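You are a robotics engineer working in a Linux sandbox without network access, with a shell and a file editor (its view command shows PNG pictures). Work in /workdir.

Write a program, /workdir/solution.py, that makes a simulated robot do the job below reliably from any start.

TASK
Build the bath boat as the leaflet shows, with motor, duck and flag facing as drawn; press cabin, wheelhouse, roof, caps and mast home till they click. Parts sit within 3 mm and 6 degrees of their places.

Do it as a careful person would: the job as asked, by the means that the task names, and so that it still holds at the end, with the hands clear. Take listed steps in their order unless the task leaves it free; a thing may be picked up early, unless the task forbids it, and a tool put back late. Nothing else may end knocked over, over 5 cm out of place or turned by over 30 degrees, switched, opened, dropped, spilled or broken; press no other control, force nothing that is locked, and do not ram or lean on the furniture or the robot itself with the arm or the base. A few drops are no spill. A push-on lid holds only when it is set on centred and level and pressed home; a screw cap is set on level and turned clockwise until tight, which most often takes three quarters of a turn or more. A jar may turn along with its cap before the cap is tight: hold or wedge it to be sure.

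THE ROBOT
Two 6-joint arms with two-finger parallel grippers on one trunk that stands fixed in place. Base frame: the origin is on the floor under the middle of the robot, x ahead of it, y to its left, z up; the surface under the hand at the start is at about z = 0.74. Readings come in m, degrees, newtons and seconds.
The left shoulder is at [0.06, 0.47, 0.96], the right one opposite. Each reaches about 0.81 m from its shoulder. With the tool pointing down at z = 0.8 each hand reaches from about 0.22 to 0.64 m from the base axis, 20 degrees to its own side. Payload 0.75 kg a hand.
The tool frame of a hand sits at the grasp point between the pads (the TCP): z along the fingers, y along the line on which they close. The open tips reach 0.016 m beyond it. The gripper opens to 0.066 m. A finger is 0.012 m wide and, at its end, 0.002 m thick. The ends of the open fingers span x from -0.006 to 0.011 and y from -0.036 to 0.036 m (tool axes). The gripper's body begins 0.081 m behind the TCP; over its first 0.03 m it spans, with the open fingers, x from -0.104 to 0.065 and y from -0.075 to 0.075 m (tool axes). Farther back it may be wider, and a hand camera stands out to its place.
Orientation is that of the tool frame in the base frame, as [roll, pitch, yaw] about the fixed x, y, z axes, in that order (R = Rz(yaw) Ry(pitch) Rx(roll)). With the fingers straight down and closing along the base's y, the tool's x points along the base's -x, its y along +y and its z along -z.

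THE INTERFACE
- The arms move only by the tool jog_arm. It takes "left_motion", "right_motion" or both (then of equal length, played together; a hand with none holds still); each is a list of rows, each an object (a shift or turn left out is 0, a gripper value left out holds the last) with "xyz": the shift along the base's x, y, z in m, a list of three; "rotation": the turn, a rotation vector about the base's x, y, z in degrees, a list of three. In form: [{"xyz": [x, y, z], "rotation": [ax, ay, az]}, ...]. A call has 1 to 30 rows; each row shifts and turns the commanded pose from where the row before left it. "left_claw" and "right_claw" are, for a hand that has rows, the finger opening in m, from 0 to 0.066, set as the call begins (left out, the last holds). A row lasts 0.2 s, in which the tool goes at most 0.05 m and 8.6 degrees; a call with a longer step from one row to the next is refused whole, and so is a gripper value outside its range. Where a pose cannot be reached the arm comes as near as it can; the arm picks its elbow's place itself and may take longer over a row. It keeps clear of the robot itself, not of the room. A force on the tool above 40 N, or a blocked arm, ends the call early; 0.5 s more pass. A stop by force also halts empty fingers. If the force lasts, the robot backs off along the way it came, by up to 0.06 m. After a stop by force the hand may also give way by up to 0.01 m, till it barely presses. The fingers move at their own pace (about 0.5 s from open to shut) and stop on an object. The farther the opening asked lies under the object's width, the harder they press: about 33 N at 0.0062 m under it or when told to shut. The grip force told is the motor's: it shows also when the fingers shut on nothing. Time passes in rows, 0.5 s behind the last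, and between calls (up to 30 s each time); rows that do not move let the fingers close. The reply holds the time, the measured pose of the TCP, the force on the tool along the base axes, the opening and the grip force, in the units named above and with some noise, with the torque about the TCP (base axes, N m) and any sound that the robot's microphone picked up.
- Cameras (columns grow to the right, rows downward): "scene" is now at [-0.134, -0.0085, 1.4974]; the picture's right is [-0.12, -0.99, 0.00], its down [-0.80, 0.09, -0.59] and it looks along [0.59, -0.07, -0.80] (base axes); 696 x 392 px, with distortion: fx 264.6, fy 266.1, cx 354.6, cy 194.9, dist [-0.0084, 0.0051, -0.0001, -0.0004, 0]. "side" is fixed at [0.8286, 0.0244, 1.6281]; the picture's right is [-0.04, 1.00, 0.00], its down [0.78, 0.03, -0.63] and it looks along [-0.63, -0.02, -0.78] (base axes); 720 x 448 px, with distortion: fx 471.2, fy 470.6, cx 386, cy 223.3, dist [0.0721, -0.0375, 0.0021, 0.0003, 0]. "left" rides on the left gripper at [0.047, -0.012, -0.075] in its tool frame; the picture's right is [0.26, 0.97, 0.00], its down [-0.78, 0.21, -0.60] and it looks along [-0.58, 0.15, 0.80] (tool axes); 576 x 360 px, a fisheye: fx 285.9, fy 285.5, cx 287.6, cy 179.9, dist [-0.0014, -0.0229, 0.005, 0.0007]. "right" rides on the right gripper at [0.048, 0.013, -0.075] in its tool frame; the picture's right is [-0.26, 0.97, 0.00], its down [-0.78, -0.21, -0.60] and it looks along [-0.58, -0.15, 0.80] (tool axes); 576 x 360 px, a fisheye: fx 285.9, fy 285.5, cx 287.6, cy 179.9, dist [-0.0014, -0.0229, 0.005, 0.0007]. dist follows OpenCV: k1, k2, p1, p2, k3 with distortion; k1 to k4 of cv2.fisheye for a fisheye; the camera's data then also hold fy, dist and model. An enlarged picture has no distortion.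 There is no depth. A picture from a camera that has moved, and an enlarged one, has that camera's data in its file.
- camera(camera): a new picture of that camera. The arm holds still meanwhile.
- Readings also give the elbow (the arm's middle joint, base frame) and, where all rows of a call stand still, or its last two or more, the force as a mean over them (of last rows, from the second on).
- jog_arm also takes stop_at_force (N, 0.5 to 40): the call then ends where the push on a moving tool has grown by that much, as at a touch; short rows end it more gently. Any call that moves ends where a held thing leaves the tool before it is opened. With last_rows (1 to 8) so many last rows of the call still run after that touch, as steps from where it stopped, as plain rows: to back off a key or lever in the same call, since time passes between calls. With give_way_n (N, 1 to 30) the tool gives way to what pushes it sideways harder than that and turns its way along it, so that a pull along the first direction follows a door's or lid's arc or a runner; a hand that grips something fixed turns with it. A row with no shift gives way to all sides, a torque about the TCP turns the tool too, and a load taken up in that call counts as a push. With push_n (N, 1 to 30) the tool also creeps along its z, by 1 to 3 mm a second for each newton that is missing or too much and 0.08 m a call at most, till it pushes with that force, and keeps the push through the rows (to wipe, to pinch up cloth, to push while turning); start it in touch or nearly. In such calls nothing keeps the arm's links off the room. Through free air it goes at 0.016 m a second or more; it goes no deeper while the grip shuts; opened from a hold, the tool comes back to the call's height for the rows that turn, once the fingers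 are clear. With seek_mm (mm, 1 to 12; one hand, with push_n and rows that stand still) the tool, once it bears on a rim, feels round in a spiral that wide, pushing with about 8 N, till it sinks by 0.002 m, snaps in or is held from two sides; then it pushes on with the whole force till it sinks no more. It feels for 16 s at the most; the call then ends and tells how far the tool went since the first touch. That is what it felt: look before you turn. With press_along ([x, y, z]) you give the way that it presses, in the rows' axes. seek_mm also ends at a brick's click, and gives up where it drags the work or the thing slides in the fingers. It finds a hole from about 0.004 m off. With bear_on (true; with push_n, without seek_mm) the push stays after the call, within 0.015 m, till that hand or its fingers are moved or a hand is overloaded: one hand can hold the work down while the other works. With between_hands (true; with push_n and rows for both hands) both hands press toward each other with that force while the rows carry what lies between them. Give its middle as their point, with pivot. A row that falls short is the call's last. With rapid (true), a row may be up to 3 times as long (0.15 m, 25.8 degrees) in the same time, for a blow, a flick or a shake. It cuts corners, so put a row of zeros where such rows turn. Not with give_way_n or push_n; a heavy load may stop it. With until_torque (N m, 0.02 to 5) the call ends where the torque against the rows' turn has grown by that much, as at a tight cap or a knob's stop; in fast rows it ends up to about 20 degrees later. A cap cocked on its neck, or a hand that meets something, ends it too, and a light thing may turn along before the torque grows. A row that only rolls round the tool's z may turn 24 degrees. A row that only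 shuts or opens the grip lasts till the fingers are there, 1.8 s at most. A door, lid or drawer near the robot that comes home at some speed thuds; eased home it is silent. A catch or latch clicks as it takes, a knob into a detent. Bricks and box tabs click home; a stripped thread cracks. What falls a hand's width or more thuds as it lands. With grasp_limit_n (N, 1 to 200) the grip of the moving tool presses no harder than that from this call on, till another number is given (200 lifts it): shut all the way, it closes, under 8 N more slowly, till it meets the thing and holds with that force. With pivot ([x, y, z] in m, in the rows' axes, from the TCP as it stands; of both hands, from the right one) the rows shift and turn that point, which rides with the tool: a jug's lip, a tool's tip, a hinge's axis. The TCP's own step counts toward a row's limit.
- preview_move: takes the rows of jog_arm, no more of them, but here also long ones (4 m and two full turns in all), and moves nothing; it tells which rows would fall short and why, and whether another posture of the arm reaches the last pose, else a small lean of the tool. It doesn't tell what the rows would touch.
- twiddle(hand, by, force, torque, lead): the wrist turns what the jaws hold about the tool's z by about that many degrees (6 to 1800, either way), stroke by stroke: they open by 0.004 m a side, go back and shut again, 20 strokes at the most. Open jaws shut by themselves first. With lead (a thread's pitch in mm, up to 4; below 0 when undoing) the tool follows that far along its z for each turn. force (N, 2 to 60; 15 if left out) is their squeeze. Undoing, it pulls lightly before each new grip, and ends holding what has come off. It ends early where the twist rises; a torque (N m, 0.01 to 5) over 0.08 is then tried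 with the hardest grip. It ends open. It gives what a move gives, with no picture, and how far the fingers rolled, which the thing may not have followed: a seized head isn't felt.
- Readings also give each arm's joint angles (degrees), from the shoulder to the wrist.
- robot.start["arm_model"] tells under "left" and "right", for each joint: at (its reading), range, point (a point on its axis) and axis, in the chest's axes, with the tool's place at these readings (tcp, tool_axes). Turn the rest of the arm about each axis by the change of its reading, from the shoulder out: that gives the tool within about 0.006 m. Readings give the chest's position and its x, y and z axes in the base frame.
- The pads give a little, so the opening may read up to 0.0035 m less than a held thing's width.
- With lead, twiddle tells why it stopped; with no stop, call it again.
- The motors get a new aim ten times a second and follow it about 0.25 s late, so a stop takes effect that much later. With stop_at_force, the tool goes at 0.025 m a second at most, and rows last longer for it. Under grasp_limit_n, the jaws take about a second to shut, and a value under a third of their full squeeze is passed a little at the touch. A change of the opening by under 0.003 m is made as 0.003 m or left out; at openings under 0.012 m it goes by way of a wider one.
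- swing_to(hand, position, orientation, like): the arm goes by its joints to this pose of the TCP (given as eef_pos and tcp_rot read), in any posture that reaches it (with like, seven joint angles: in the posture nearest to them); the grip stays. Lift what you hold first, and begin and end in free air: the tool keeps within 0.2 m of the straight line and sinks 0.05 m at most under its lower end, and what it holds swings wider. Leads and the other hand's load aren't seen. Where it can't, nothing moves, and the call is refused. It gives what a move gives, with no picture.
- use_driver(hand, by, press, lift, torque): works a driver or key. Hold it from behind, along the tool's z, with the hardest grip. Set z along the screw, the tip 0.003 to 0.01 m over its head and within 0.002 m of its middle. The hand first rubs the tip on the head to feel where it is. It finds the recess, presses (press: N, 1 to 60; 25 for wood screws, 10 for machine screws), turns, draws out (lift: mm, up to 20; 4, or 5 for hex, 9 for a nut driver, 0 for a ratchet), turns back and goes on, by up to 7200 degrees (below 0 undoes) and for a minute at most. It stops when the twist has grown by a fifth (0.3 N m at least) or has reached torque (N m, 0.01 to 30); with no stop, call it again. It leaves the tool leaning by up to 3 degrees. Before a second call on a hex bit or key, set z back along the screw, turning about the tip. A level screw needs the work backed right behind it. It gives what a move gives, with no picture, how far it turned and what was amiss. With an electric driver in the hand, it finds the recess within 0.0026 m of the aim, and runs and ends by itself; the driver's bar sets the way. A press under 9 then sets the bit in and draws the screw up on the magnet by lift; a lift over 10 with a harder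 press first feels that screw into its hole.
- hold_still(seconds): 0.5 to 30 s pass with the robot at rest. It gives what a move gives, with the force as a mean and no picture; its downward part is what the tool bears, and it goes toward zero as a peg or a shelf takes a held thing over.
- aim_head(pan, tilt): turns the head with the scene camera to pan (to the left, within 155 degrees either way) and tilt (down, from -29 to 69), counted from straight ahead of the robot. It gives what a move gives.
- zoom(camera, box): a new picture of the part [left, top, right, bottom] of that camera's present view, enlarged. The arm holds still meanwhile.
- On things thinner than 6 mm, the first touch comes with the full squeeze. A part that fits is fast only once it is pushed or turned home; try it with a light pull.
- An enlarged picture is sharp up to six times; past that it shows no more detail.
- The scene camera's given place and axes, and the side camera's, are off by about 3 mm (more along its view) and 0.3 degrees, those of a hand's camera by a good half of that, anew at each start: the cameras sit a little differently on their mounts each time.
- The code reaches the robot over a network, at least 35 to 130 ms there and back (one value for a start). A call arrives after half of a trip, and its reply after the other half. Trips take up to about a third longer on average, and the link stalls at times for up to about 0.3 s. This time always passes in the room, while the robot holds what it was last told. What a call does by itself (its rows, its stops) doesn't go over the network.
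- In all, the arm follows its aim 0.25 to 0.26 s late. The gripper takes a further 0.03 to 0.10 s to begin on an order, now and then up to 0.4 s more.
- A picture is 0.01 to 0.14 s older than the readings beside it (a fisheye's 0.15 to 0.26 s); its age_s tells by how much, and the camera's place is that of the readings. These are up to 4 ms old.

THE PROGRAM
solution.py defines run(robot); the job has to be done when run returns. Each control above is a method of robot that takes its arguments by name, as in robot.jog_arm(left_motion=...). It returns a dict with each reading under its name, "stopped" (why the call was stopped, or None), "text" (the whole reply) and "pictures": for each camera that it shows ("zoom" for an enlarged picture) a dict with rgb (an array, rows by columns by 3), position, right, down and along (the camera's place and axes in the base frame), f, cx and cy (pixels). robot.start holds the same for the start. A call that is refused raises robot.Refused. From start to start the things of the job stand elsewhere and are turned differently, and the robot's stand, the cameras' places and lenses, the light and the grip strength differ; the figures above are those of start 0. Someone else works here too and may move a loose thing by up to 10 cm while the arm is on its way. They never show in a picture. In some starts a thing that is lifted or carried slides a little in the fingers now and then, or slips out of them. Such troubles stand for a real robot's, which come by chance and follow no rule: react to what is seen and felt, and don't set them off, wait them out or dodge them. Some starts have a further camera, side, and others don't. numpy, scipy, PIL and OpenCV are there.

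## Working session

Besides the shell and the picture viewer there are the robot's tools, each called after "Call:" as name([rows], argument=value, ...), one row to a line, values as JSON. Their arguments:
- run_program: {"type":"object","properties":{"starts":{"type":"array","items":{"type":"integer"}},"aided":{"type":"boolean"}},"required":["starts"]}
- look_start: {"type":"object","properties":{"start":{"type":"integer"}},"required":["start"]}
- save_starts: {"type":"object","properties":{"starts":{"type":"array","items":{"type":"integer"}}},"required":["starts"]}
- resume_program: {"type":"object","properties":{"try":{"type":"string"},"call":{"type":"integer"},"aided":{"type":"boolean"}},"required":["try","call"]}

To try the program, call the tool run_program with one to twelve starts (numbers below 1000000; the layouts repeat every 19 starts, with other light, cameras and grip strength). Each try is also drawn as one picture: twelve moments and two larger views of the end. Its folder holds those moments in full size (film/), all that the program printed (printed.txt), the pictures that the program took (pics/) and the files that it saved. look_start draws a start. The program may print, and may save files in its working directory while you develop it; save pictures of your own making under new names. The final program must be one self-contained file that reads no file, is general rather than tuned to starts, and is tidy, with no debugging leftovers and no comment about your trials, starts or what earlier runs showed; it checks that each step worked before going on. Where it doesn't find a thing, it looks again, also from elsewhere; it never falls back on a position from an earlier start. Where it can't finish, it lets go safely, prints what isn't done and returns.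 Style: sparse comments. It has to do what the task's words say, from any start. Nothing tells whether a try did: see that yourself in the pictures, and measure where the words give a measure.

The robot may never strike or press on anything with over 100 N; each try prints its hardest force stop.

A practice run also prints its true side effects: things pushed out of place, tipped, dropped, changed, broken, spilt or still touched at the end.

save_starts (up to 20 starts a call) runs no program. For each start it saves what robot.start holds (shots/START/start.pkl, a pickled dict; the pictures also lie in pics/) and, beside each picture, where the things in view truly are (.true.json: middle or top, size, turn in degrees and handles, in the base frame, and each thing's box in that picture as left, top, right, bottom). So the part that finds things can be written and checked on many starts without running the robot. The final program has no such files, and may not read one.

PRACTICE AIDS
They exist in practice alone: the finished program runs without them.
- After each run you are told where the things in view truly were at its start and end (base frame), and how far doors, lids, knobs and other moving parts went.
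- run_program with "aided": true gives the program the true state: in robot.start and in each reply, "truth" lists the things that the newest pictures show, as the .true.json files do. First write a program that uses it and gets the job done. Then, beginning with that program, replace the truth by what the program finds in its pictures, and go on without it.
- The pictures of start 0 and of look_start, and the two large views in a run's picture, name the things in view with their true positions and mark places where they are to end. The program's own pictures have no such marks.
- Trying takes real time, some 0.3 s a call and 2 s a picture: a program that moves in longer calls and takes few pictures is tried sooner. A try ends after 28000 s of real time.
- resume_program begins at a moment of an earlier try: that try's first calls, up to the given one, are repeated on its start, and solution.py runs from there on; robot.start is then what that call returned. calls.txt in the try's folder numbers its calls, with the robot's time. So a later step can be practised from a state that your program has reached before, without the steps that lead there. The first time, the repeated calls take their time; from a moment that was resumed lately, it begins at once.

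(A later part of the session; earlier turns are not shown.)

```bash
cd /workdir && ls && wc -l src/* && cat src/p_job.py
```

```text
an1.py
an2.py
an3.py
an4.py
an5.py
arm1.pkl
arm1.py
armfit.py
bias.py
calib0.py
calib1.py
ck.py
col0.py
col1.py
ctl.py
det1.py
dev.py
ds.py
exp
fingfit.py
fitall.py
hooks.py
hooks_names.py
hull0.pkl
hullmove.py
jumps.py
kin0.py
lg.sh
lk.py
mk.sh
mont.py
par.json
parfit.py
parts0.pkl
pics
pl.py
plan1.py
plot.py
refine.py
runs
seats.py
shots
showtrue.py
sm.py
solution.py
src
src_v1
start0
t.py
tri.py
truthlib.py
   103 src/a_math.py
   109 src/b_shape.py
    59 src/c_colour.py
   263 src/c_parts.py
   204 src/d_view.py
   112 src/e_fit.py
   132 src/f_find.py
    54 src/k_kin.py
   138 src/l_belief.py
   258 src/m_plan.py
   207 src/n_arm.py
   343 src/o_eyes.py
   435 src/p_job.py
  2417 total


# ---------------------------------------------------------------- building

SLANT = 0.2
PECKS = [np.zeros(3)] * 2 + [r * MM * rz(a * DEG)[:, 0] for r, turn in ((0.9, 0), (1.7, 45)) for a in np.add((0, 180, 90, 270), turn)]


class Placing:
    """A held part on its way to a pose on the table or, riding with the mate, to a seat."""

    def __init__(self, part, move, seat=None, mate=None):
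        self.part, self.move, self.arm, self.seat, self.mate = part, move, move.arm, seat, mate
        self.entry, self.clear = (seat.entry, seat.clear) if seat else (0.0, 0.0)
        self.local = inv(mate.T) @ move.goal if mate else move.goal
        shape, up = part.shape, self.local[2, :3]
        self.lead = shape.middle + up * ((shape.convex - shape.middle) @ up).min() * (part.kind is not WHEEL)
        self.aside = np.zeros(3)

    @property
    def goal(self):
        return self.mate.T @ self.local if self.mate else self.local

    @property
    def offset(self):
        return apply(self.part.T, self.lead) - apply(self.goal, self.lead)

    @property
    def height(self):
        return self.offset[2]

    @property
    def tilt(self):
        return angle(self.part.T[2, :3], self.goal[2, :3])

    @property
    def point(self):
        return apply(self.part.local, self.lead)

    def aim(self, height):
        """The way down slants inward while there is room, so that shoulder and elbow never have to turn back."""
        slant = SLANT * np.clip(height - self.clear - 0.002, 0, 0.03) * self.arm.outward(self.goal)
        return shifted(self.goal, self.aside + slant + height * EZ) @ inv(self.part.local), self.point


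class Builder(Bench):
    def __init__(self, robot):
        super().__init__(robot)
        self.hold, self.shunned = None, []

    def mate(self, seat):
        return next(t for t in self.things if t.kind is seat.mate)

    def misfit(self, part, seat):
        """Shift and turn from the nearest right place to a part, in the mate's axes."""
        goal = min((seat.local @ fit for fit in part.kind.fits), key=lambda T: norm(gap(T, inv(self.mate(seat).T) @ part.T)[3:]))
        here = inv(self.mate(seat).T) @ part.T
        turn = gap(goal, here)[3:]
        if len(part.kind.fits) >= 24:
            turn = rotvec(align(goal[:3, 2], here[:3, 2]))
        return np.r_[middle(part.shape, here) - middle(part.shape, goal), turn]

    def stops(self, part, seat, relief, all_ways):
        kind, now = part.kind, levelled(part.kind, -part.T[2, :3])
        downs = [] if kind is MAST else [kind.rests[0]]
        if abs(now[2]) < 0.5:
            downs.append(now)
        if all_ways:
            downs += [levelled(kind, down) for down in kind.rests[1:]]
        spots = free_spots(self.arms, relief, self.inside, min(kind.shape.radius, 0.05), 2 if all_ways else 4)
        stops = [resting(kind.shape, down, a * DEG, spot) for spot in spots for a in range(0, 360, 30) for down in downs]
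        if kind is MAST:
            stops += [self.mate(seat).T @ seat.local @ pose(R=rz(a * DEG)) for a in range(15, 360, 15)]
        return stops

    def next_move(self, part, seat):
        relief = self.relief(part)
        goals = [self.mate(seat).T @ seat.local @ fit for fit in part.kind.fits]
        best = None
        for effort in range(3):
            stops = self.stops(part, seat, relief, effort == 2) if effort else ()
            best = plan(self.arms, part.kind, part.T, goals, relief, stops, seat.entry, True, 0.0, self.hold, self.shunned)
            if best and (effort or best.cost < EXTRA_MOVE + 0.5):
                break
        return best

    def way_in(self, part, move, relief):
        """The direction from which the open fingers can reach a grasp."""
        T = part.T @ move.grasp
        ways = [unit(EZ - T[:3, 1] * T[2, 1]), -T[:3, 2]]
        play = (move.opening - move.width) / 2

        def bumps(way):
            poses = np.array([shifted(T, way * d) for d in (0.006, 0.014, 0.024, 0.036)])
            room = room_cost(relief, move.arm.side, poses, np.full(4, move.width), np.full(4, play))
            return np.isinf(room).sum() + sum(not Grasps.clear(part.kind, inv(part.T) @ P, move.width, play) for P in poses)

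        return min(ways, key=bumps)

    def over(self, arm, T, relief, width, least):
        """The pose raised until the hand, opened so wide, is clear of all things."""
        clearance = relief.clearance(placed(T[None], arm.points(width)), 8)[0][0]
        return shifted(T, EZ * max(least, 0.012 - clearance))

    def check(self, arm, thing):
        """Looks at a thing; one that was never recognised from close by is searched for once more."""
        seen = thing in self.look(arm, thing)
        if not (seen or thing.sure or thing.parent or thing.wrong):
            self.lose(thing)
        if not thing.known:
            raise Trouble(f"the {thing.name} is not where it was")

    def pick(self, part, move):
        """Takes hold of a part, unless it turns out to lie otherwise than planned for."""
        arm, planned = move.arm, part.T
        way = self.way_in(part, move, self.relief(part))

        def grasp(back):
            return shifted(part.T @ move.grasp, way * back + 0.5 * SLANT * back * arm.outward(part.T))

        def as_planned():
            self.check(arm, part)
            return norm(middle(part.shape, planned) - part.middle) < 0.005 and norm(gap(planned, part.T)[3:]) < 8 * DEG

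        self.fly(arm, self.over(arm, grasp(0.035), self.relief(), WIDE, 0.005), 0.015)
        if arm.width < WIDE - 0.002:
            arm.grip(WIDE)
        if not as_planned():
            return False
        planned = part.T
        arm.steer(grasp(0.032), move.pinch)
        arm.grip(move.opening)
        arm.steer(grasp(0.022), move.pinch)
        if not as_planned():
            return False
        arm.reach(grasp(0.014), move.pinch, (0.6, 2, 1.2), 3)
        arm.steer(grasp(0.005), move.pinch, 0.005)
        arm.steer(grasp(0.0), move.pinch, 0.003, slack=(0.5, 0.35, 1.2))
        arm.reach(grasp(0.0), move.pinch, (0.8, 0.6, 1.5), 1)
        arm.grip(0)
        if not -0.0045 < arm.width - move.width < 0.002:
            self.shunned.append(move)
            arm.grip(move.opening)
            arm.steer(shifted(arm.tool.T, way * 0.035))
            part.loosen(doubts(3, 1, 5, 10))
            raise Trouble(f"the fingers missed the {part.name}")
        self.grasped(part, move)
        return True

    def grasped(self, part, move):
        """Takes in that the closed fingers have centred the part and squared it up."""
        arm = move.arm
        part.hand_over(arm.tool)
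        part.loosen(np.diag(np.square([0.6 * MM, 2 * MM, 0.6 * MM, 4 * DEG, 2 * DEG, 4 * DEG])))
        centre, axis = apply(move.grasp, move.pinch), move.grasp[:3, 1]
        if part.kind.rolls and abs(axis[2]) < 0.5:
            axis = unit(part.local[1, :3] * [1, 1, 0])
            centre = centre * [0, 0, 1]
        H = np.zeros((3, len(self.belief.P)))
        H[:, part.slot] = np.vstack([lever(apply(part.local, centre) - apply(part.local, part.pivot))[1], np.eye(6)[[3, 5]]])
        turn = rotvec(align(part.local[:3, :3] @ axis, EY))
        self.belief.observe(H, np.r_[-apply(part.local, centre)[1], turn[[0, 2]]], [0.3 * MM, DEG, DEG])
        arm.held, self.hold = part, move
        part.rested = part.built = False

    def lift(self, arm, height):
        start = arm.tool.T
        for up in np.linspace(0.006, height, math.ceil(height / 0.025) + 1):
            arm.steer(shifted(start, up * EZ), pace=0.004 if up < 0.01 else 0.008, slack=(0.5, 1.5, 1.5))

    def inspect(self, arm, part, mate=None):
        """Looks at a part and at all that bears its mate."""
        bearers = [t for t in self.things if mate and (t is mate or (t.kind in (HULL, DECK) and mate.rides_on(t)))]
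        self.look(arm, part, *bearers)
        if mate and not self.hull.known:
            raise Trouble("the boat has moved")

    def watch(self, placing):
        part, move = placing.part, placing.move
        part.loosen(doubts(0.4, 0.4, 1, 1))
        self.inspect(move.arm, part, placing.mate)
        slid = gap(move.grasp, inv(part.local))
        if norm(apply(part.local @ move.grasp, move.pinch) - move.pinch) > 0.005 or norm(slid[3:]) > 10 * DEG:
            raise Trouble(f"the {part.name} has slid in the fingers")

    def approach(self, placing):
        arm, entry = placing.arm, placing.entry
        self.fly(arm, placing.aim(entry + 0.03)[0], 0.015)
        for stages in ((), (0.021, 0.014), (0.009, 0.005)) if placing.seat else ((), (0.02, 0.012)):
            for above in stages:
                arm.steer(*placing.aim(entry + above))
            self.watch(placing)
            if norm(placing.goal[:3, 3] - placing.move.goal[:3, 3]) > 0.012:
                raise Trouble("the boat has shifted")

    def set_down(self, part, move):
        placing = Placing(part, move)
        self.approach(placing)
        self.lower(placing, 0.0008)
        self.release(placing)

    def insert(self, part, move, seat):
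        """Brings the held part into its seat and, unless it is to be taken out again, pushes it home."""
        arm, placing = move.arm, Placing(part, move, seat, self.mate(seat))
        arm.clicked, clicks = False, seat.clicks and move.final
        if norm(placing.offset) > 0.005:
            self.approach(placing)
            self.engage(placing)
            self.lower(placing, 0.0008 if move.final else 0.003)
            self.dragged(placing)
        if move.final and (clicks or placing.height > 0.0018) and not arm.clicked:
            part.loosen(doubts(0.5, 0.5, 2, 1))
            self.watch(placing)
            if norm(placing.offset[:2]) > 0.0025 or placing.tilt > 4 * DEG:
                self.withdraw(placing, "is not square in its seat")
            self.push_home(placing, clicks)
        if placing.height > (0.003 if clicks else 0.006) and not arm.clicked:
            self.withdraw(placing, "does not go in")
        self.release(placing)
        part.snapped = arm.clicked

    def withdraw(self, placing, why):
        self.shunned.append(placing.move)
        self.lift(placing.arm, max(0.01, placing.entry + 0.015 - placing.height))
        self.hull.loosen(doubts(2, 0, 0, 1))
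        raise Trouble(f"the {placing.part.name} {why}")

    def engage(self, placing):
        """Dips the part into its seat; where it lands on the rim, it shakes it, then tries again a little aside."""
        arm, entry, caught = placing.arm, placing.entry, placing.seat.caught

        def engaged():
            return placing.height < caught or arm.clicked

        for placing.aside in PECKS:
            arm.steer(*placing.aim(entry + 0.0025))
            arm.reach(*placing.aim(entry + 0.0015), tries=3)
            arm.steer(*placing.aim(caught - 0.0017), 0.0025, True)
            for radius in (0.0015, 0.003):
                if not engaged():
                    self.sink(placing, caught - 0.0022)
                if not engaged():
                    arm.shake(placing.point, radius)
            if engaged():
                return
            arm.steer(*placing.aim(entry + 0.012), 0.004)
            arm.steer(*placing.aim(entry + 0.006))
            self.jostled(placing.mate, 0.7)
            placing.part.loosen(doubts(0.3, 0.3, 2, 0.5))
            self.watch(placing)
        self.withdraw(placing, "does not find its seat")

    def sink(self, placing, height):
        placing.arm.steer(*placing.aim(height), 0.004, True, (0.7, 0.4, 0.8))

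    def lower(self, placing, enough):
        """Goes down step by step until the part is low enough or sinks no more."""
        arm, stalls = placing.arm, 0
        while placing.height > enough and not (placing.seat and arm.clicked):
            before = placing.height
            self.sink(placing, before - 0.012 if before > 0.016 else 0.003 if before > 0.006 else enough - 0.0008)
            if before - placing.height < 0.001:
                stalls += 1
                if placing.height < 0.003 or stalls == (3 if placing.seat else 2):
                    return
                if placing.seat:
                    arm.shake(placing.point, 0.002)

    def jostled(self, mate, mm):
        self.hull.loosen(doubts(mm, 0, 0, 0.6 * mm))
        for deck in self.things:
            if deck.kind is DECK and deck.built:
                deck.loosen(doubts(0.5, 0, 0, 1.5 if mate.kind in (DECK, WHEELHOUSE) else 0.7))

    def dragged(self, placing):
        """The boat is light, so it follows a part that is in its seat."""
        offset = placing.offset * [1, 1, 0]
        self.hull.local = shifted(self.hull.local, offset)
        self.jostled(placing.mate, 1 + 0.6 * norm(offset) / MM)
        placing.aside = np.zeros(3)

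    def push_home(self, placing, clicks):
        """Pushes harder step by step until the part has clicked or, if it has no click, is down."""
        arm = placing.arm
        for force in (10, 16, 21, 26, 30, 32, 34, 34) if clicks else (8, 12, 16, 20, 24):
            if arm.clicked or (placing.height < 0.001 and not clicks):
                break
            arm.press(force)
        arm.press(3)
        self.dragged(placing)

    def release(self, placing):
        arm, part, move = placing.arm, placing.part, placing.move
        arm.grip(move.opening)
        arm.held = self.hold = None
        if placing.seat:
            spin = heading(inv(placing.goal) @ part.T) * part.kind.rolls
            rise = max(0.5, 0.7 * placing.height / MM)
            part.reset(placing.goal @ pose(R=rz(spin)), doubts(0.6, rise, 1 + rise, 2.5), placing.mate)
        else:
            part.hand_over(None)
            part.loosen(doubts(1.5, 1 + abs(placing.height) / MM, 5, 3))
            self.rest(part)
        move.grasp = inv(part.T) @ arm.tool.T
        way = self.way_in(part, move, self.relief(part))
        start = arm.tool.T
        arm.steer(shifted(start, way * 0.008), move.pinch, 0.004, slack=(0.5, 1.5, 1.5))
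        arm.steer(shifted(start, way * 0.03), move.pinch, slack=(0.5, 1.5, 1.5))
        clear = self.over(arm, arm.tool.T, self.relief(), WIDE, 0.0)
        if clear[2, 3] > arm.tool.T[2, 3] + 0.006:
            arm.steer(clear, pace=0.015, slack=(1, 1.5, 1.5))
        arm.grip(WIDE)
        self.inspect(arm, part, placing.mate)

    def let_go(self):
        """Sets the held part down on a free spot, much as it hangs in the hand."""
        move = copy.copy(self.hold)
        arm, part = move.arm, move.arm.held
        down = -part.T[2, :3]
        if angle(levelled(part.kind, down), down) < 20 * DEG:
            down = levelled(part.kind, down)
        relief = self.relief()
        spots = free_spots([arm], relief, self.inside, min(part.shape.radius, 0.05))
        goals = np.array([resting(part.shape, down, a * DEG, spot) for spot in spots for a in range(0, 360, 30)] + [part.T])
        hands = goals @ inv(part.local)
        short = np.maximum(0.002 - relief.clearance(placed(hands, arm.points(move.opening)), 3)[0], 0)
        best = (posture_cost(arm.tool, hands) + 400 * short + np.arange(len(goals)) // (len(goals) - 1 or 1) * 99).argmin()
        move.goal, move.grasp = shifted(goals[best], max(0.0, short[best] - 0.002) * EZ), inv(part.local)
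        self.set_down(part, move)

    def recover(self):
        """After trouble: a stopped hand goes up a little, and a part that has left the fingers counts as lost."""
        for arm in self.arms:
            with contextlib.suppress(Trouble):
                if arm.stopped and not arm.parked:
                    arm.follow([arm.tool.q])
                    self.lift(arm, 0.02)
            if arm.held:
                with contextlib.suppress(Trouble):
                    arm.grip(0)
                if arm.width < max(self.hold.width - 0.006, 0.0012):
                    self.lose(arm.held)
                    arm.held.placed = False
                    arm.held = self.hold = None

    def berth(self):
        """Brings the hull to where both arms can work on it."""
        for _ in range(6):
            try:
                self.locate(self.hull)
                relief = self.relief(self.hull)
                parts = [(t.kind, t.T if t.placed else self.hull.T) for t in self.things]
                poses, costs, stay = berths(self.arms, self.hull.T, parts, relief, self.inside)
                if stay[0] and not self.hold:
                    return
                move = plan(self.arms, HULL, self.hull.T, poses[~stay], relief, (), 0.0, False, costs[~stay], self.hold, self.shunned)
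                if not move:
                    return self.let_go() if self.hold else None
                if self.hold or self.pick(self.hull, move):
                    self.lift(move.arm, 0.02)
                    return self.set_down(self.hull, move)
            except Trouble:
                self.recover()

    def sits(self, part, seat):
        off = self.misfit(part, seat)
        return part.parent is self.mate(seat) and norm(off[:2]) < 0.0025 and abs(off[2]) < 0.0025 and norm(off[3:]) < 4.5 * DEG

    def advance(self, part, seat):
        """One move of a part toward its seat. Tells whether it was the one that should bring it home."""
        self.locate(part, self.hull)
        move = self.next_move(part, seat)
        if not move and self.hold:
            self.let_go()
            return False
        if not move:
            raise Trouble(f"no way to take the {part.name} to its place")
        if not self.hold:
            seated, only_press = part.parent is not None, move.final and self.sits(part, seat)
            if not self.pick(part, move):
                return False
            if not only_press:
                self.lift(move.arm, seat.entry + 0.012 if seated else 0.02)
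        if norm((self.mate(seat).T @ seat.local)[:3, 3] - move.goal[:3, 3]) < 0.04:
            self.insert(part, move, seat)
        else:
            self.set_down(part, move)
        return move.final

    def install(self, seat):
        self.shunned, presses, reason = [], 0, "it does not sit right"
        for _ in range(10):
            part = min((t for t in self.things if t.kind is seat.kind and not t.built),
                       key=lambda t: (not t.parent, not t.known, norm(t.middle - self.hull.middle)))
            try:
                if self.advance(part, seat) and self.sits(part, seat):
                    presses += 1
                    if part.snapped or not seat.clicks or (presses > 1 and self.misfit(part, seat)[2] < 0.0008):
                        part.built = True
                        return
                    reason = "it does not click"
            except Trouble as trouble:
                reason = str(trouble)
                self.recover()
        raise Trouble(f"the {seat.kind.name} is not in place ({reason})")

    def build(self):
        self.survey()
        self.tour()
        self.caution = 0
        self.berth()
        for seat in STEPS:
            self.install(seat)

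    def finish(self):
        """Leaves both hands empty and clear."""
        for _ in range(3):
            try:
                if self.hold:
                    self.let_go()
                for arm in self.arms:
                    self.park(arm)
                return
            except Trouble:
                self.recover()


def run(robot):
    builder = Builder(robot)
    try:
        builder.build()
    except Trouble as trouble:
        left = [thing.name for thing in builder.things[1:] if not thing.built]
        print(f"The boat is not finished: {trouble}. Not fitted: {', '.join(left)}.")
    builder.finish()
```

```bash
cd /workdir && cat src/n_arm.py src/m_plan.py
```

```text
# ---------------------------------------------------------------- moving an arm

DOWN = np.diag([-1.0, 1, -1])
WIDE = 0.066
PLAY = np.array([0.11, 0.9, 0.45, 0.12, 0.22, 0.13]) * DEG
STIFFNESS = np.array([120, 240, 240, 80, 80, 30])
STILL = {"xyz": [0, 0, 0]}


class Trouble(Exception):
    pass


class Finger:
    def __init__(self, arm, side):
        self.arm, self.side, self.jacobian = arm, side, arm.tool.jacobian

    @property
    def body(self):
        return FINGERS[self.side], self.arm.tool.T @ pose(self.side * self.arm.width / 2 * EY)


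class Arm:
    """Drives one arm by its joints, allowing for their sag and for the play that friction gives them."""

    def __init__(self, robot, belief, name):
        start = robot.start
        self.robot, self.name, self.side = robot, name, 1 if name == "left" else -1
        self.kin = Kinematics(start["arm_model"][name], start["chest position"])
        self.tool = Tool(belief, self.kin)
        self.fingers = [Finger(self, side) for side in (1, -1)]
        self.housing = housing_points(self.side)
        self.held, self.parked, self.clicked = None, False, False
        self.read(start)
        self.take_stock()
        self.mount = inv(self.reading) @ camera_pose(start["pictures"][name])
        self.camera = Frame(belief, self.mount, doubts(2.5, 2.5, 0.25, 0.25), self.tool)

    def read(self, reply):
        told = {key.split("_", 1)[1]: value for key, value in reply.items() if key.startswith(self.name + "_")}
        self.reading = pose(told["eef_pos"], Rotation.from_euler("xyz", told["tcp_rot"], degrees=True).as_matrix())
        self.width, self.force = told["width"], np.array(told.get("mean force", told["contact_force"]))
        for sound in re.findall(r"\b(snap|click|pop)\b", reply["text"]):
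            self.clicked = sound != "pop"
        self.stopped = reply.get("stopped") or ("out of reach" if "out of reach" in reply["text"] else None)
        self.match(self.reading, np.radians(np.delete(told["joint angles"], 2)) * self.kin.signs)

    def match(self, T, q):
        """Sharpens the rounded joint readings by the tool's read pose."""
        weights = 1 / np.repeat([0.05 * MM, 0.05 * DEG], 3)
        for _ in range(2):
            J = weights[:, None] * self.kin.jacobian(q)
            q = q + np.linalg.solve(J.T @ J + np.eye(6) / (0.5 * DEG) ** 2, J.T @ (weights * gap(self.kin.forward(q), T)))
        self.tool.read(q)

    def take_stock(self):
        self.command, self.order = self.reading, self.tool.q
        self.sag = np.zeros(6)

    def photo(self):
        picture = self.robot.zoom(camera=self.name, box=[108, 0, 468, 360])["pictures"]["zoom"]
        self.match(camera_pose(picture) @ inv(self.mount), self.tool.q)
        return View(picture, self.camera.T)

    def send(self, orders, **options):
        rows = []
        for order in orders:
            T = self.kin.forward(order)
            step = gap(self.command, T)
            n = int(max(norm(step[:3]) / 0.048, norm(step[3:]) / (8.4 * DEG))) + 1
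            rows += [{"xyz": (step[:3] / n).tolist(), "rotation": np.degrees(step[3:] / n).tolist()}] * n
            self.command, self.order = T, order
        rows += [STILL] * (2 if rows else 3)
        for first in range(0, len(rows), 30):
            try:
                self.read(self.robot.jog_arm(**{self.name + "_motion": rows[first:first + 30]}, **options))
            except self.robot.Refused as refusal:
                self.stopped = str(refusal)
            if self.stopped:
                self.take_stock()
                raise Trouble(self.stopped)

    def grip(self, width):
        self.send([], **{self.name + "_claw": float(np.clip(width, 0, WIDE))})

    @property
    def taken(self):
        """How much of each joint's play is taken up, from -1 to 1."""
        return np.clip((self.order - self.tool.q - self.sag) / PLAY, -1, 1)

    def follow(self, path, pace=0.04, touching=False):
        """Moves through these joint readings, and learns from where it ends unless it has landed on something."""
        path = np.array([self.tool.q, *path])
        poses = [self.kin.forward(q) for q in path]
        steps = np.array([gap(a, b) for a, b in zip(poses, poses[1:])])
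        lengths = np.maximum(np.linalg.norm(steps[:, :3], axis=1) / pace,
                             np.linalg.norm(steps[:, 3:], axis=1) / (8 * DEG)) + 1e-9
        rows = np.arange(int(lengths.sum() + 2.6))
        speeds = np.minimum(np.minimum(rows, rows[::-1]) + 0.5, 2.0)
        marks = np.cumsum(speeds) / speeds.sum() * lengths.sum()
        track = np.column_stack([np.interp(marks, np.r_[0, np.cumsum(lengths)], column) for column in path.T])
        taken, orders = self.taken, []
        for last, q in zip([path[0], *track], track):
            before, taken = taken, np.where(np.abs(q - last) > 1e-8, np.sign(q - last), taken)
            if not orders and np.abs(taken - before).max() > 0.5:
                orders.append(last + self.sag + taken * PLAY)
            orders.append(q + self.sag + taken * PLAY)
        self.parked = False
        self.send(orders)
        if not touching or self.reading[2, 3] < poses[-1][2, 3] + 0.001:
            driven, over = np.ptp(path, axis=0) > 0, self.tool.q - path[-1]
            trust = np.where(driven, 0.85, 0.5 * (over * taken > 0.2 * DEG))
            self.sag = self.sag + trust * (self.order - self.tool.q - self.sag - np.sign(taken) * PLAY)

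    def press(self, force):
        """Shifts the command so that the motors bear straight down with so many newtons."""
        T, axes, points = self.kin.chain(self.tool.q)
        torque = np.cross(axes, T[:3, 3] - points)[:, 2] * (self.force[2] - force)
        torque += 0.5 * np.cross(axes, points[4] - points)[:, :2] @ self.force[:2]
        self.send([self.order + share * torque / STIFFNESS for share in (0.4, 0.75, 1)])

    def shake(self, point, radius):
        """Circles a point of the tool with the waist and the wrist, while shoulder and elbow keep pushing."""
        light = np.array([0.7, 0, 0, 1, 1, 0])
        J = self.miss(self.tool.T, point, self.tool.q)[1][:3] * light
        ways = light[:, None] * np.linalg.pinv(J, 0.15)[:, :2]
        turns = np.arange(17) * math.pi / 4
        swings = radius * (np.minimum(np.minimum(turns, turns[::-1]) / 2, 1) * [np.cos(turns), np.sin(turns)]).T @ ways.T
        centre = np.where(light > 0, self.tool.q + self.sag, self.order)
        self.send([*(centre + swings[1:] + np.sign(np.diff(swings, axis=0)) * PLAY), centre])

    def miss(self, goal, point, q):
        """How far a point of the tool is from where it should be, and how the joints change that."""
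        T = self.tool.at(q)
        here = apply(T, point)
        J = lever(here - T[:3, 3]) @ block_diag(*[self.tool.parent.T[:3, :3]] * 2) @ self.kin.jacobian(q + self.tool.offsets)
        return np.r_[apply(goal, point) - here, gap(T, goal)[3:]], J

    def steer(self, goal, point=np.zeros(3), pace=0.008, touching=False, slack=(0.35, 0.7, 0.7)):
        """A short move toward a true pose; joints that would have to turn back for little gain stay still."""
        weights = 1 / np.array([slack[0] * MM] * 2 + [slack[1] * MM] + [slack[2] * DEG] * 3)
        q = want = self.tool.q
        for _ in range(5):
            error, J = self.miss(goal, point, want)
            J = weights[:, None] * J
            want = want + np.linalg.solve(J.T @ J + np.eye(6) / (6 * DEG) ** 2, J.T @ (weights * error))
        options, taken = [], self.taken
        for used in map(np.array, itertools.product((True, False), repeat=6)):
            A, change = J[:, used], np.zeros(6)
            change[used] = (want - q)[used] + np.linalg.solve(
                A.T @ A + np.eye(used.sum()) / DEG ** 2, A.T @ J[:, ~used] @ (want - q)[~used])
            unsure = (0.015 * DEG + 0.15 * PLAY * np.abs(np.sign(change) - taken)) * used
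            options.append((norm(J @ (q + change - want)) ** 2 + norm(J * unsure) ** 2, change))
        change = min(options, key=lambda option: option[0])[1]
        if change.any():
            self.follow([q + change], pace, touching)
        return change.any()

    def reach(self, goal, point=np.zeros(3), slack=(0.35, 1.5, 0.7), tries=4):
        for _ in range(tries):
            error = self.miss(goal, point, self.tool.q)[0]
            if (norm(error[:2]) < 1.3 * slack[0] * MM and abs(error[2]) < 1.3 * slack[1] * MM
                    and norm(error[3:]) < 1.5 * slack[2] * DEG) or not self.steer(goal, point, slack=slack):
                break

    def outward(self, T):
        return unit((T[:3, 3] - self.kin.shoulder) * [1, 1, 0])

    def points(self, width=None):
        half = (self.width if width is None else width) / 2
        P = [P + out * half for P, out in (TIPS, SHANKS)] + [self.housing]
        return np.vstack(P + ([apply(self.held.local, surface(self.held.shape, 6))] if self.held else []))

    def column(self, T, height, pull, near):
        """Joint readings from a pose straight up to a height, drawn in by pull or as the reach demands."""
        path = []
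        rise = max(0.0, height - T[2, 3])
        for up in np.linspace(0, rise, int(rise / 0.02) + 2):
            arm = T[:3, 3] + up * EZ - self.kin.hand * T[:3, 2] - self.kin.shoulder
            limit = max(0.97 * (self.kin.upper + self.kin.fore), norm(arm - up * EZ))
            inward = max(norm(arm[:2]) - math.sqrt(limit ** 2 - arm[2] ** 2), min(pull, max(0, up - 0.03)))
            goal = inv(self.tool.parent.T) @ shifted(T, up * EZ - inward * unit(arm * [1, 1, 0]))
            near = self.kin.nearest(goal, near + self.tool.offsets) - self.tool.offsets
            path.append(near)
        return path

    def route(self, goal, relief, margin, descent):
        """Up, across and down to a pose, no higher than the things on the way demand."""
        start, points, routes = self.tool.T, self.points(), []
        lowest = min(max(start[2, 3], goal[2, 3] + descent), min(start[2, 3], goal[2, 3]) + 0.1)
        for height, pull in itertools.product(lowest + np.arange(0, 0.25, 0.02), (0, 0.06)):
            up = self.column(start, height, pull, self.tool.q)
            down = self.column(goal, height, pull, self.tool.joints_for(goal))[::-1]
            across = np.linspace(up[-1], down[0], int(np.abs(down[0] - up[-1]) @ [30, 30, 20, 10, 10, 5]) + 2)
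            P = placed(np.array([self.tool.at(q) for q in across]), points)
            fair, tight = (c.min() for c in relief.clearance(P, 15 + margin, 7))
            routes.append((min(tight, 0.02) - 0.001 * len(routes) ** 0.5, [up, across, down]))
            if fair > (14 + margin) * MM:
                return routes[-1][1]
        return max(routes, key=lambda route: route[0])[1]

    def fly(self, goal, relief, margin, descent=0.0):
        for leg in self.route(goal, relief, margin, descent):
            if np.abs(leg[-1] - leg[0]).max() > 0.3 * DEG:
                self.follow(leg[1:])


# ---------------------------------------------------------------- planning

PINCH = 3.8 * MM
EXTRA_MOVE = 2.5


@functools.lru_cache(None)
def surface(shape, spacing):
    """Points all over a shape, about so many mm apart."""
    points = []
    for a, b, c, d in shape.points[shape.quads]:
        u, v = (np.linspace(0, 1, int(max(norm(p), norm(q)) / (spacing * MM)) + 2)[:, None]
                for p, q in ((b - a, c - d), (d - a, c - b)))
        points.append(((a + u * (b - a)) + v[:, None] * ((d + u * (c - d)) - (a + u * (b - a)))).reshape(-1, 3))
    points = np.vstack(points)
    return points[np.unique(np.round(points / (0.8 * spacing * MM)), axis=0, return_index=True)[1]]


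def finger_points(spacing, z0, z1):
    P = surface(FINGERS[1], spacing)
    P = P[(P[:, 2] > z0 * MM) & (P[:, 2] < z1 * MM)]
    return np.vstack([P, P * [1, -1, 1]]), np.repeat([EY, -EY], len(P), 0)


def placed(T, P, shifts=0):
    """Points of the tool's frame for many tool poses."""
    return (P + shifts) @ T[:, :3, :3].transpose(0, 2, 1) + T[:, None, :3, 3]


TIPS, SHANKS = finger_points(3, -6, 17), finger_points(7, -82, -6)


def housing_points(side):
    return np.vstack([surface(shape, 16) for shape in (*HOUSING, LENS[side])])


class Relief:
    """The height of everything that stands on the table, on a millimetre grid."""
    CORNER = np.array([0.0, -0.8])

    def __init__(self, bodies):
        self.bodies, self.maps = bodies, {0: np.full((1600, 850), TABLE, np.float32)}
        quads = np.vstack([apply(T, s.points)[s.quads[s.normals @ T[2, :3] > -0.05]] for s, T in bodies])
        corners = np.round((quads[..., :2] - self.CORNER) / MM * 16).astype(np.int32)
        tops = quads[..., 2].max(1)
        for i in np.argsort(tops):
            cv2.fillConvexPoly(self.maps[0], corners[i], tops[i], shift=4)

    def grown(self, mm):
        if mm not in self.maps:
            side = 2 * int(0.7 * mm) + 1
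            disc = cv2.getStructuringElement(cv2.MORPH_CROSS, (2 * mm + 2 - side,) * 2)
            self.maps[mm] = cv2.dilate(cv2.dilate(self.maps[0], np.ones((side, side))), disc)
        return self.maps[mm]

    def cells(self, P):
        x, y = ((P[..., k] - self.CORNER[k]) / MM + 0.5 for k in (0, 1))
        return y.astype(int).clip(0, 1599) * 850 + x.astype(int).clip(0, 849)

    def clearance(self, P, *margins):
        """How high each set of points stays over the relief when that is grown sideways by each margin."""
        cells = self.cells(P)
        return [(P[..., 2] - self.grown(mm).take(cells)).min(-1) for mm in margins]

    def flat_round(self):
        """For each cell, how far level ground reaches on all sides."""
        height = self.maps[0]
        flat = (self.grown(1) - height < 0.002) & (height < BOARD_TOP + 0.002)
        return cv2.distanceTransform(flat.astype(np.uint8), cv2.DIST_L2, 3) * MM


class Grasps:
    """All the ways to pinch a kind of part in which the hand stays clear of it: tool poses in the part's frame."""

    def __init__(self, kind):
        rows = []
        for grip, flip, a, depth in itertools.product(kind.grips, (1, -1), range(0, 360, 10), (12.5, 9.5)):
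            y = flip * grip.axis
            z = rot(grip.axis * a * DEG) @ (-EZ if abs(y[2]) < 0.5 else -unit(grip.point))
            R = np.c_[np.cross(y, z), y, z]
            beak_hidden = (1 - R[0, 0]) / 2 * (kind is DUCK)
            rows.append((pose(grip.point - R @ [PINCH, 0, depth * MM], R), grip.width, grip.builds,
                         grip.cost + 0.25 * (depth > 11) + 1.5 * beak_hidden, depth * MM))
        T, width, builds, cost, depth = (np.array(column) for column in zip(*rows))
        play = np.minimum(0.005, (0.066 - width) / 2)
        ok = np.array([self.clear(kind, *row) for row in zip(T, width, play)])
        self.T, self.width, self.builds, self.cost, self.depth, self.play = (
            column[ok] for column in (T, width, builds, cost, depth, play))

    def with_one_more(self, like, T):
        more = copy.copy(self)
        for name, column in vars(self).items():
            setattr(more, name, np.concatenate([column, [T if name == "T" else column[like]]]))
        return more

    @staticmethod
    def clear(kind, T, width, play):
        x, y, z = apply(inv(T), surface(kind.shape, 2.5)).T / MM
        near = (z < 17) & (np.abs(y) > width / MM / 2 + 0.4)
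        x0, x1, inner, outer = (np.interp(z[near], FINGER[:, 0], FINGER[:, k]) for k in range(1, 5))
        out = np.abs(y[near]) - width / MM / 2
        touches = (x[near] > x0 - 1) & (x[near] < x1 + 1) & (out > inner + 0.4 + 1.6 * (kind is HULL))
        return z.min() > -60 and not np.any(touches & (out < outer + play / MM + 1))


grasps_of = functools.lru_cache(None)(Grasps)


def beyond(value, start, scale):
    return np.maximum((value - start) / scale, 0) ** 2


def posture_cost(tool, T):
    q, kin = tool.joints_for(T), tool.kin
    bend = q[:, 2] - kin.crook + min(0, tool.offsets[2])
    pitch = q[:, 4] + min(0, tool.offsets[4])
    ok = np.all((q > kin.low + 7 * DEG) & (q < kin.high - 7 * DEG), 1) & (np.abs(q[:, 0]) < 120 * DEG)
    ok &= (bend > 22 * DEG) & (pitch > 15 * DEG) & (np.abs(q[:, 3]) < 150 * DEG)
    cost = (0.8 * beyond(bend, 45 * DEG, -23 * DEG) + 0.6 * beyond(pitch, 35 * DEG, -15 * DEG)
            + 0.3 * beyond(np.abs(q[:, 3]), 0, 90 * DEG) + 0.2 * beyond(np.abs(q[:, 5]), 90 * DEG, 90 * DEG))
    return np.where(ok, cost, np.inf)


def room_cost(relief, side, T, width, play):
    """Infinite where the hand would touch something, else the more the tighter it is."""
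    wide = (width / 2 + play)[:, None, None]
    tips = np.concatenate([placed(T, TIPS[0], TIPS[1] * w) for w in (wide, width[:, None, None] / 2)], 1)
    tips = relief.clearance(tips, 2, 4, 9)
    shanks = relief.clearance(placed(T, SHANKS[0], SHANKS[1] * wide), 4, 7, 13)
    housing = relief.clearance(placed(T, housing_points(side)), 10, 15, 24)
    tight = [(a < least) | (b < 2 * least) | (c < over) for a, b, c, least, over in
             zip(tips, shanks, housing, (0.0008, 0.001, 0.002), (0.005, 0.009, 0.016))]
    return np.where(tight[0], np.inf, 1.5 * tight[1] + 0.3 * tight[2])


def grasp_costs(arm, grasps, poses, relief, lift=0.03, seated=False, wanted=True):
    """What it costs an arm to hold a part at each of these poses with each grasp."""
    poses = np.array(poses)
    lean = np.arccos(-(poses[:, 2, :3] @ grasps.T[:, :3, 2].T).clip(-1, 1))
    slope = np.arcsin(np.abs(poses[:, 2, :3] @ grasps.T[:, :3, 1].T).clip(0, 1))
    i, j = np.nonzero((lean < 62 * DEG) & (slope < 28 * DEG) & wanted & (grasps.builds | (not seated)))
    T = poses[i] @ grasps.T[j]
    cost = np.maximum(posture_cost(arm.tool, T), posture_cost(arm.tool, pose(lift * EZ) @ T))
    cost += (5 if seated else 1) * beyond(lean[i, j], 0, 45 * DEG) + beyond(slope[i, j], 0, 20 * DEG) + grasps.cost[j]
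    open_ones = np.flatnonzero(np.isfinite(cost))
    for k in np.array_split(open_ones, len(open_ones) // 300 + 1):
        cost[k] += room_cost(relief, arm.side, T[k], grasps.width[j[k]], grasps.play[j[k]])
    table = np.full(lean.shape, np.inf)
    table[i, j] = cost
    return table


class Move:
    def __init__(self, arm, grasps, index, goal, final, cost):
        self.arm, self.index, self.goal, self.final, self.cost = arm, index, goal, final, cost
        self.grasp, self.width = grasps.T[index], grasps.width[index]
        self.opening = self.width + 2 * grasps.play[index]
        self.pinch = np.array([PINCH, 0, grasps.depth[index]])


def plan(arms, kind, start, goals, relief, stops=(), entry=0.0, seated=False, goal_costs=0.0, hold=None, shunned=()):
    """The first move on the cheapest way from the start to one of the goals, maybe by way of stops, or None.

    hold: the move whose grasp is already made. shunned: moves that went wrong."""
    grasps = grasps_of(kind)
    if hold:
        actual = inv(hold.arm.held.local)
        slid = gap(actual, grasps.T[hold.index])[:3]
        grasps = grasps.with_one_more(hold.index, shifted(actual, unit(slid) * min(norm(slid), 0.003)))
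    n = len(grasps.T)

    def costs(poses, wanted=True, **more):
        wanted = np.broadcast_to(wanted, n * len(arms)).reshape(-1, n)
        return np.hstack([grasp_costs(arm, grasps, poses, relief, wanted=w, **more) for arm, w in zip(arms, wanted)])

    if hold:
        first = np.where(np.arange(n * len(arms)) == n * arms.index(hold.arm) + n - 1, 0, np.inf)
    else:
        first = costs([start])[0]
    if np.isinf(first).all():
        return None
    alike = np.zeros((len(arms), n))
    for move in shunned:
        alike[arms.index(move.arm)] += 1.5 * ((grasps.T[:, :3, :3] * move.grasp[:3, :3]).sum((1, 2)) > 2.6)
    last = costs(goals, True if len(stops) else np.isfinite(first), lift=entry + 0.02, seated=seated)
    tables, places = [last + np.reshape(goal_costs, (-1, 1)) + alike.ravel()], [goals]
    if len(stops):
        between = costs(stops)
        for _ in range(2):
            tables.append(between + (between + tables[-1].min(0)).min(1)[:, None] + EXTRA_MOVE)
            places.append(stops)
    totals = [table + first + (0 if hold else alike.ravel()) for table in tables]
    k = int(np.argmin([total.min() for total in totals]))
    i, j = np.unravel_index(totals[k].argmin(), totals[k].shape)
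    if np.isinf(totals[k][i, j]):
        return None
    move = Move(arms[j // n], grasps, j % n, places[k][i], k == 0, totals[k][i, j])
    move.index = hold.index if hold else move.index
    return move


def levelled(kind, down):
    """The nearest direction that points down when a part lies flat."""
    ways = [EZ, -EZ] + ([unit(down * [1, 1, 0])] if kind.rolls else [EX, -EX, EY, -EY])
    return max(ways, key=lambda way: way @ down)


def resting(shape, down, yaw, spot):
    R = rz(yaw) @ align(down, -EZ)
    return pose([*(spot - R @ shape.middle)[:2], spot[2] - (shape.convex @ R[2]).min()], R)


def free_spots(arms, relief, inside, radius, count=4):
    """Level, open places on the table for setting a part down, some for each arm."""
    P = np.dstack(np.meshgrid(np.arange(0.24, 0.6, 0.01), np.arange(-0.6, 0.6, 0.01), [0.0])).reshape(-1, 3)
    P = P[inside(P)]
    cells = relief.cells(P)
    P[:, 2] = relief.maps[0].take(cells)
    low = relief.maps[0] < BOARD_TOP + 0.003
    room = cv2.distanceTransform(low.astype(np.uint8), cv2.DIST_L2, 3).take(cells) * MM
    level_enough = relief.flat_round().take(cells) > radius + 0.008
    spots = []
    for arm in arms:
        reach = np.linalg.norm((P - arm.kin.shoulder)[:, :2], axis=1)
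        cost = beyond(room - radius, 0.07, -0.035) + beyond(reach, 0.42, 0.08) + beyond(reach, 0.34, -0.08)
        cost[~level_enough | (reach > 0.62)] = np.inf
        for _ in range(count):
            if np.isfinite(cost).any():
                spots.append(P[cost.argmin()])
                cost[np.linalg.norm(P - spots[-1], axis=1) < 0.06] = np.inf
    return spots


def on_hull(seat):
    mate = next((s for s in STEPS if s.kind is seat.mate), None)
    return on_hull(mate) @ seat.local if mate else seat.local


def berths(arms, hull, parts, relief, inside):
    """Poses of the hull on the bare table, with what it costs to build there, best first."""
    grid = itertools.product(np.arange(0.27, 0.46, 0.015), np.arange(-0.12, 0.121, 0.015), range(0, 360, 15))
    poses = np.array([hull] + [pose([x, y, TABLE], rz(a * DEG)) for x, y, a in grid])
    outline = surface(HULL.shape, 8)
    outline = placed(poses, outline[outline[:, 2] < 0.014] * [1, 1, 0] + 0.004 * EZ)
    near, fair, wide = (c > 0 for c in relief.clearance(outline, 8, 20, 35))
    cost = np.where(near & inside(outline).all(1), 1.5 * ~fair + 0.7 * ~wide, np.inf)
    cost[0] = min(cost[0], 2.2)
    for seat in STEPS:
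        part = next(T for kind, T in parts if kind is seat.kind)
        shoulder = min((arm.kin.shoulder for arm in arms), key=lambda p: norm(p - part[:3, 3]))
        wrist = (poses @ on_hull(seat))[:, :3, 3] + (seat.entry + 0.03 + arms[0].kin.hand) * EZ
        cost += beyond(np.linalg.norm(wrist - shoulder, axis=1), 0.545, 0.04) + beyond(wrist[:, 0], 0.29, -0.05)
    cost[1:] += EXTRA_MOVE
    best = np.argsort(cost)[:60]
    best = best[np.isfinite(cost[best])]
    return poses[best], cost[best], best == 0
```

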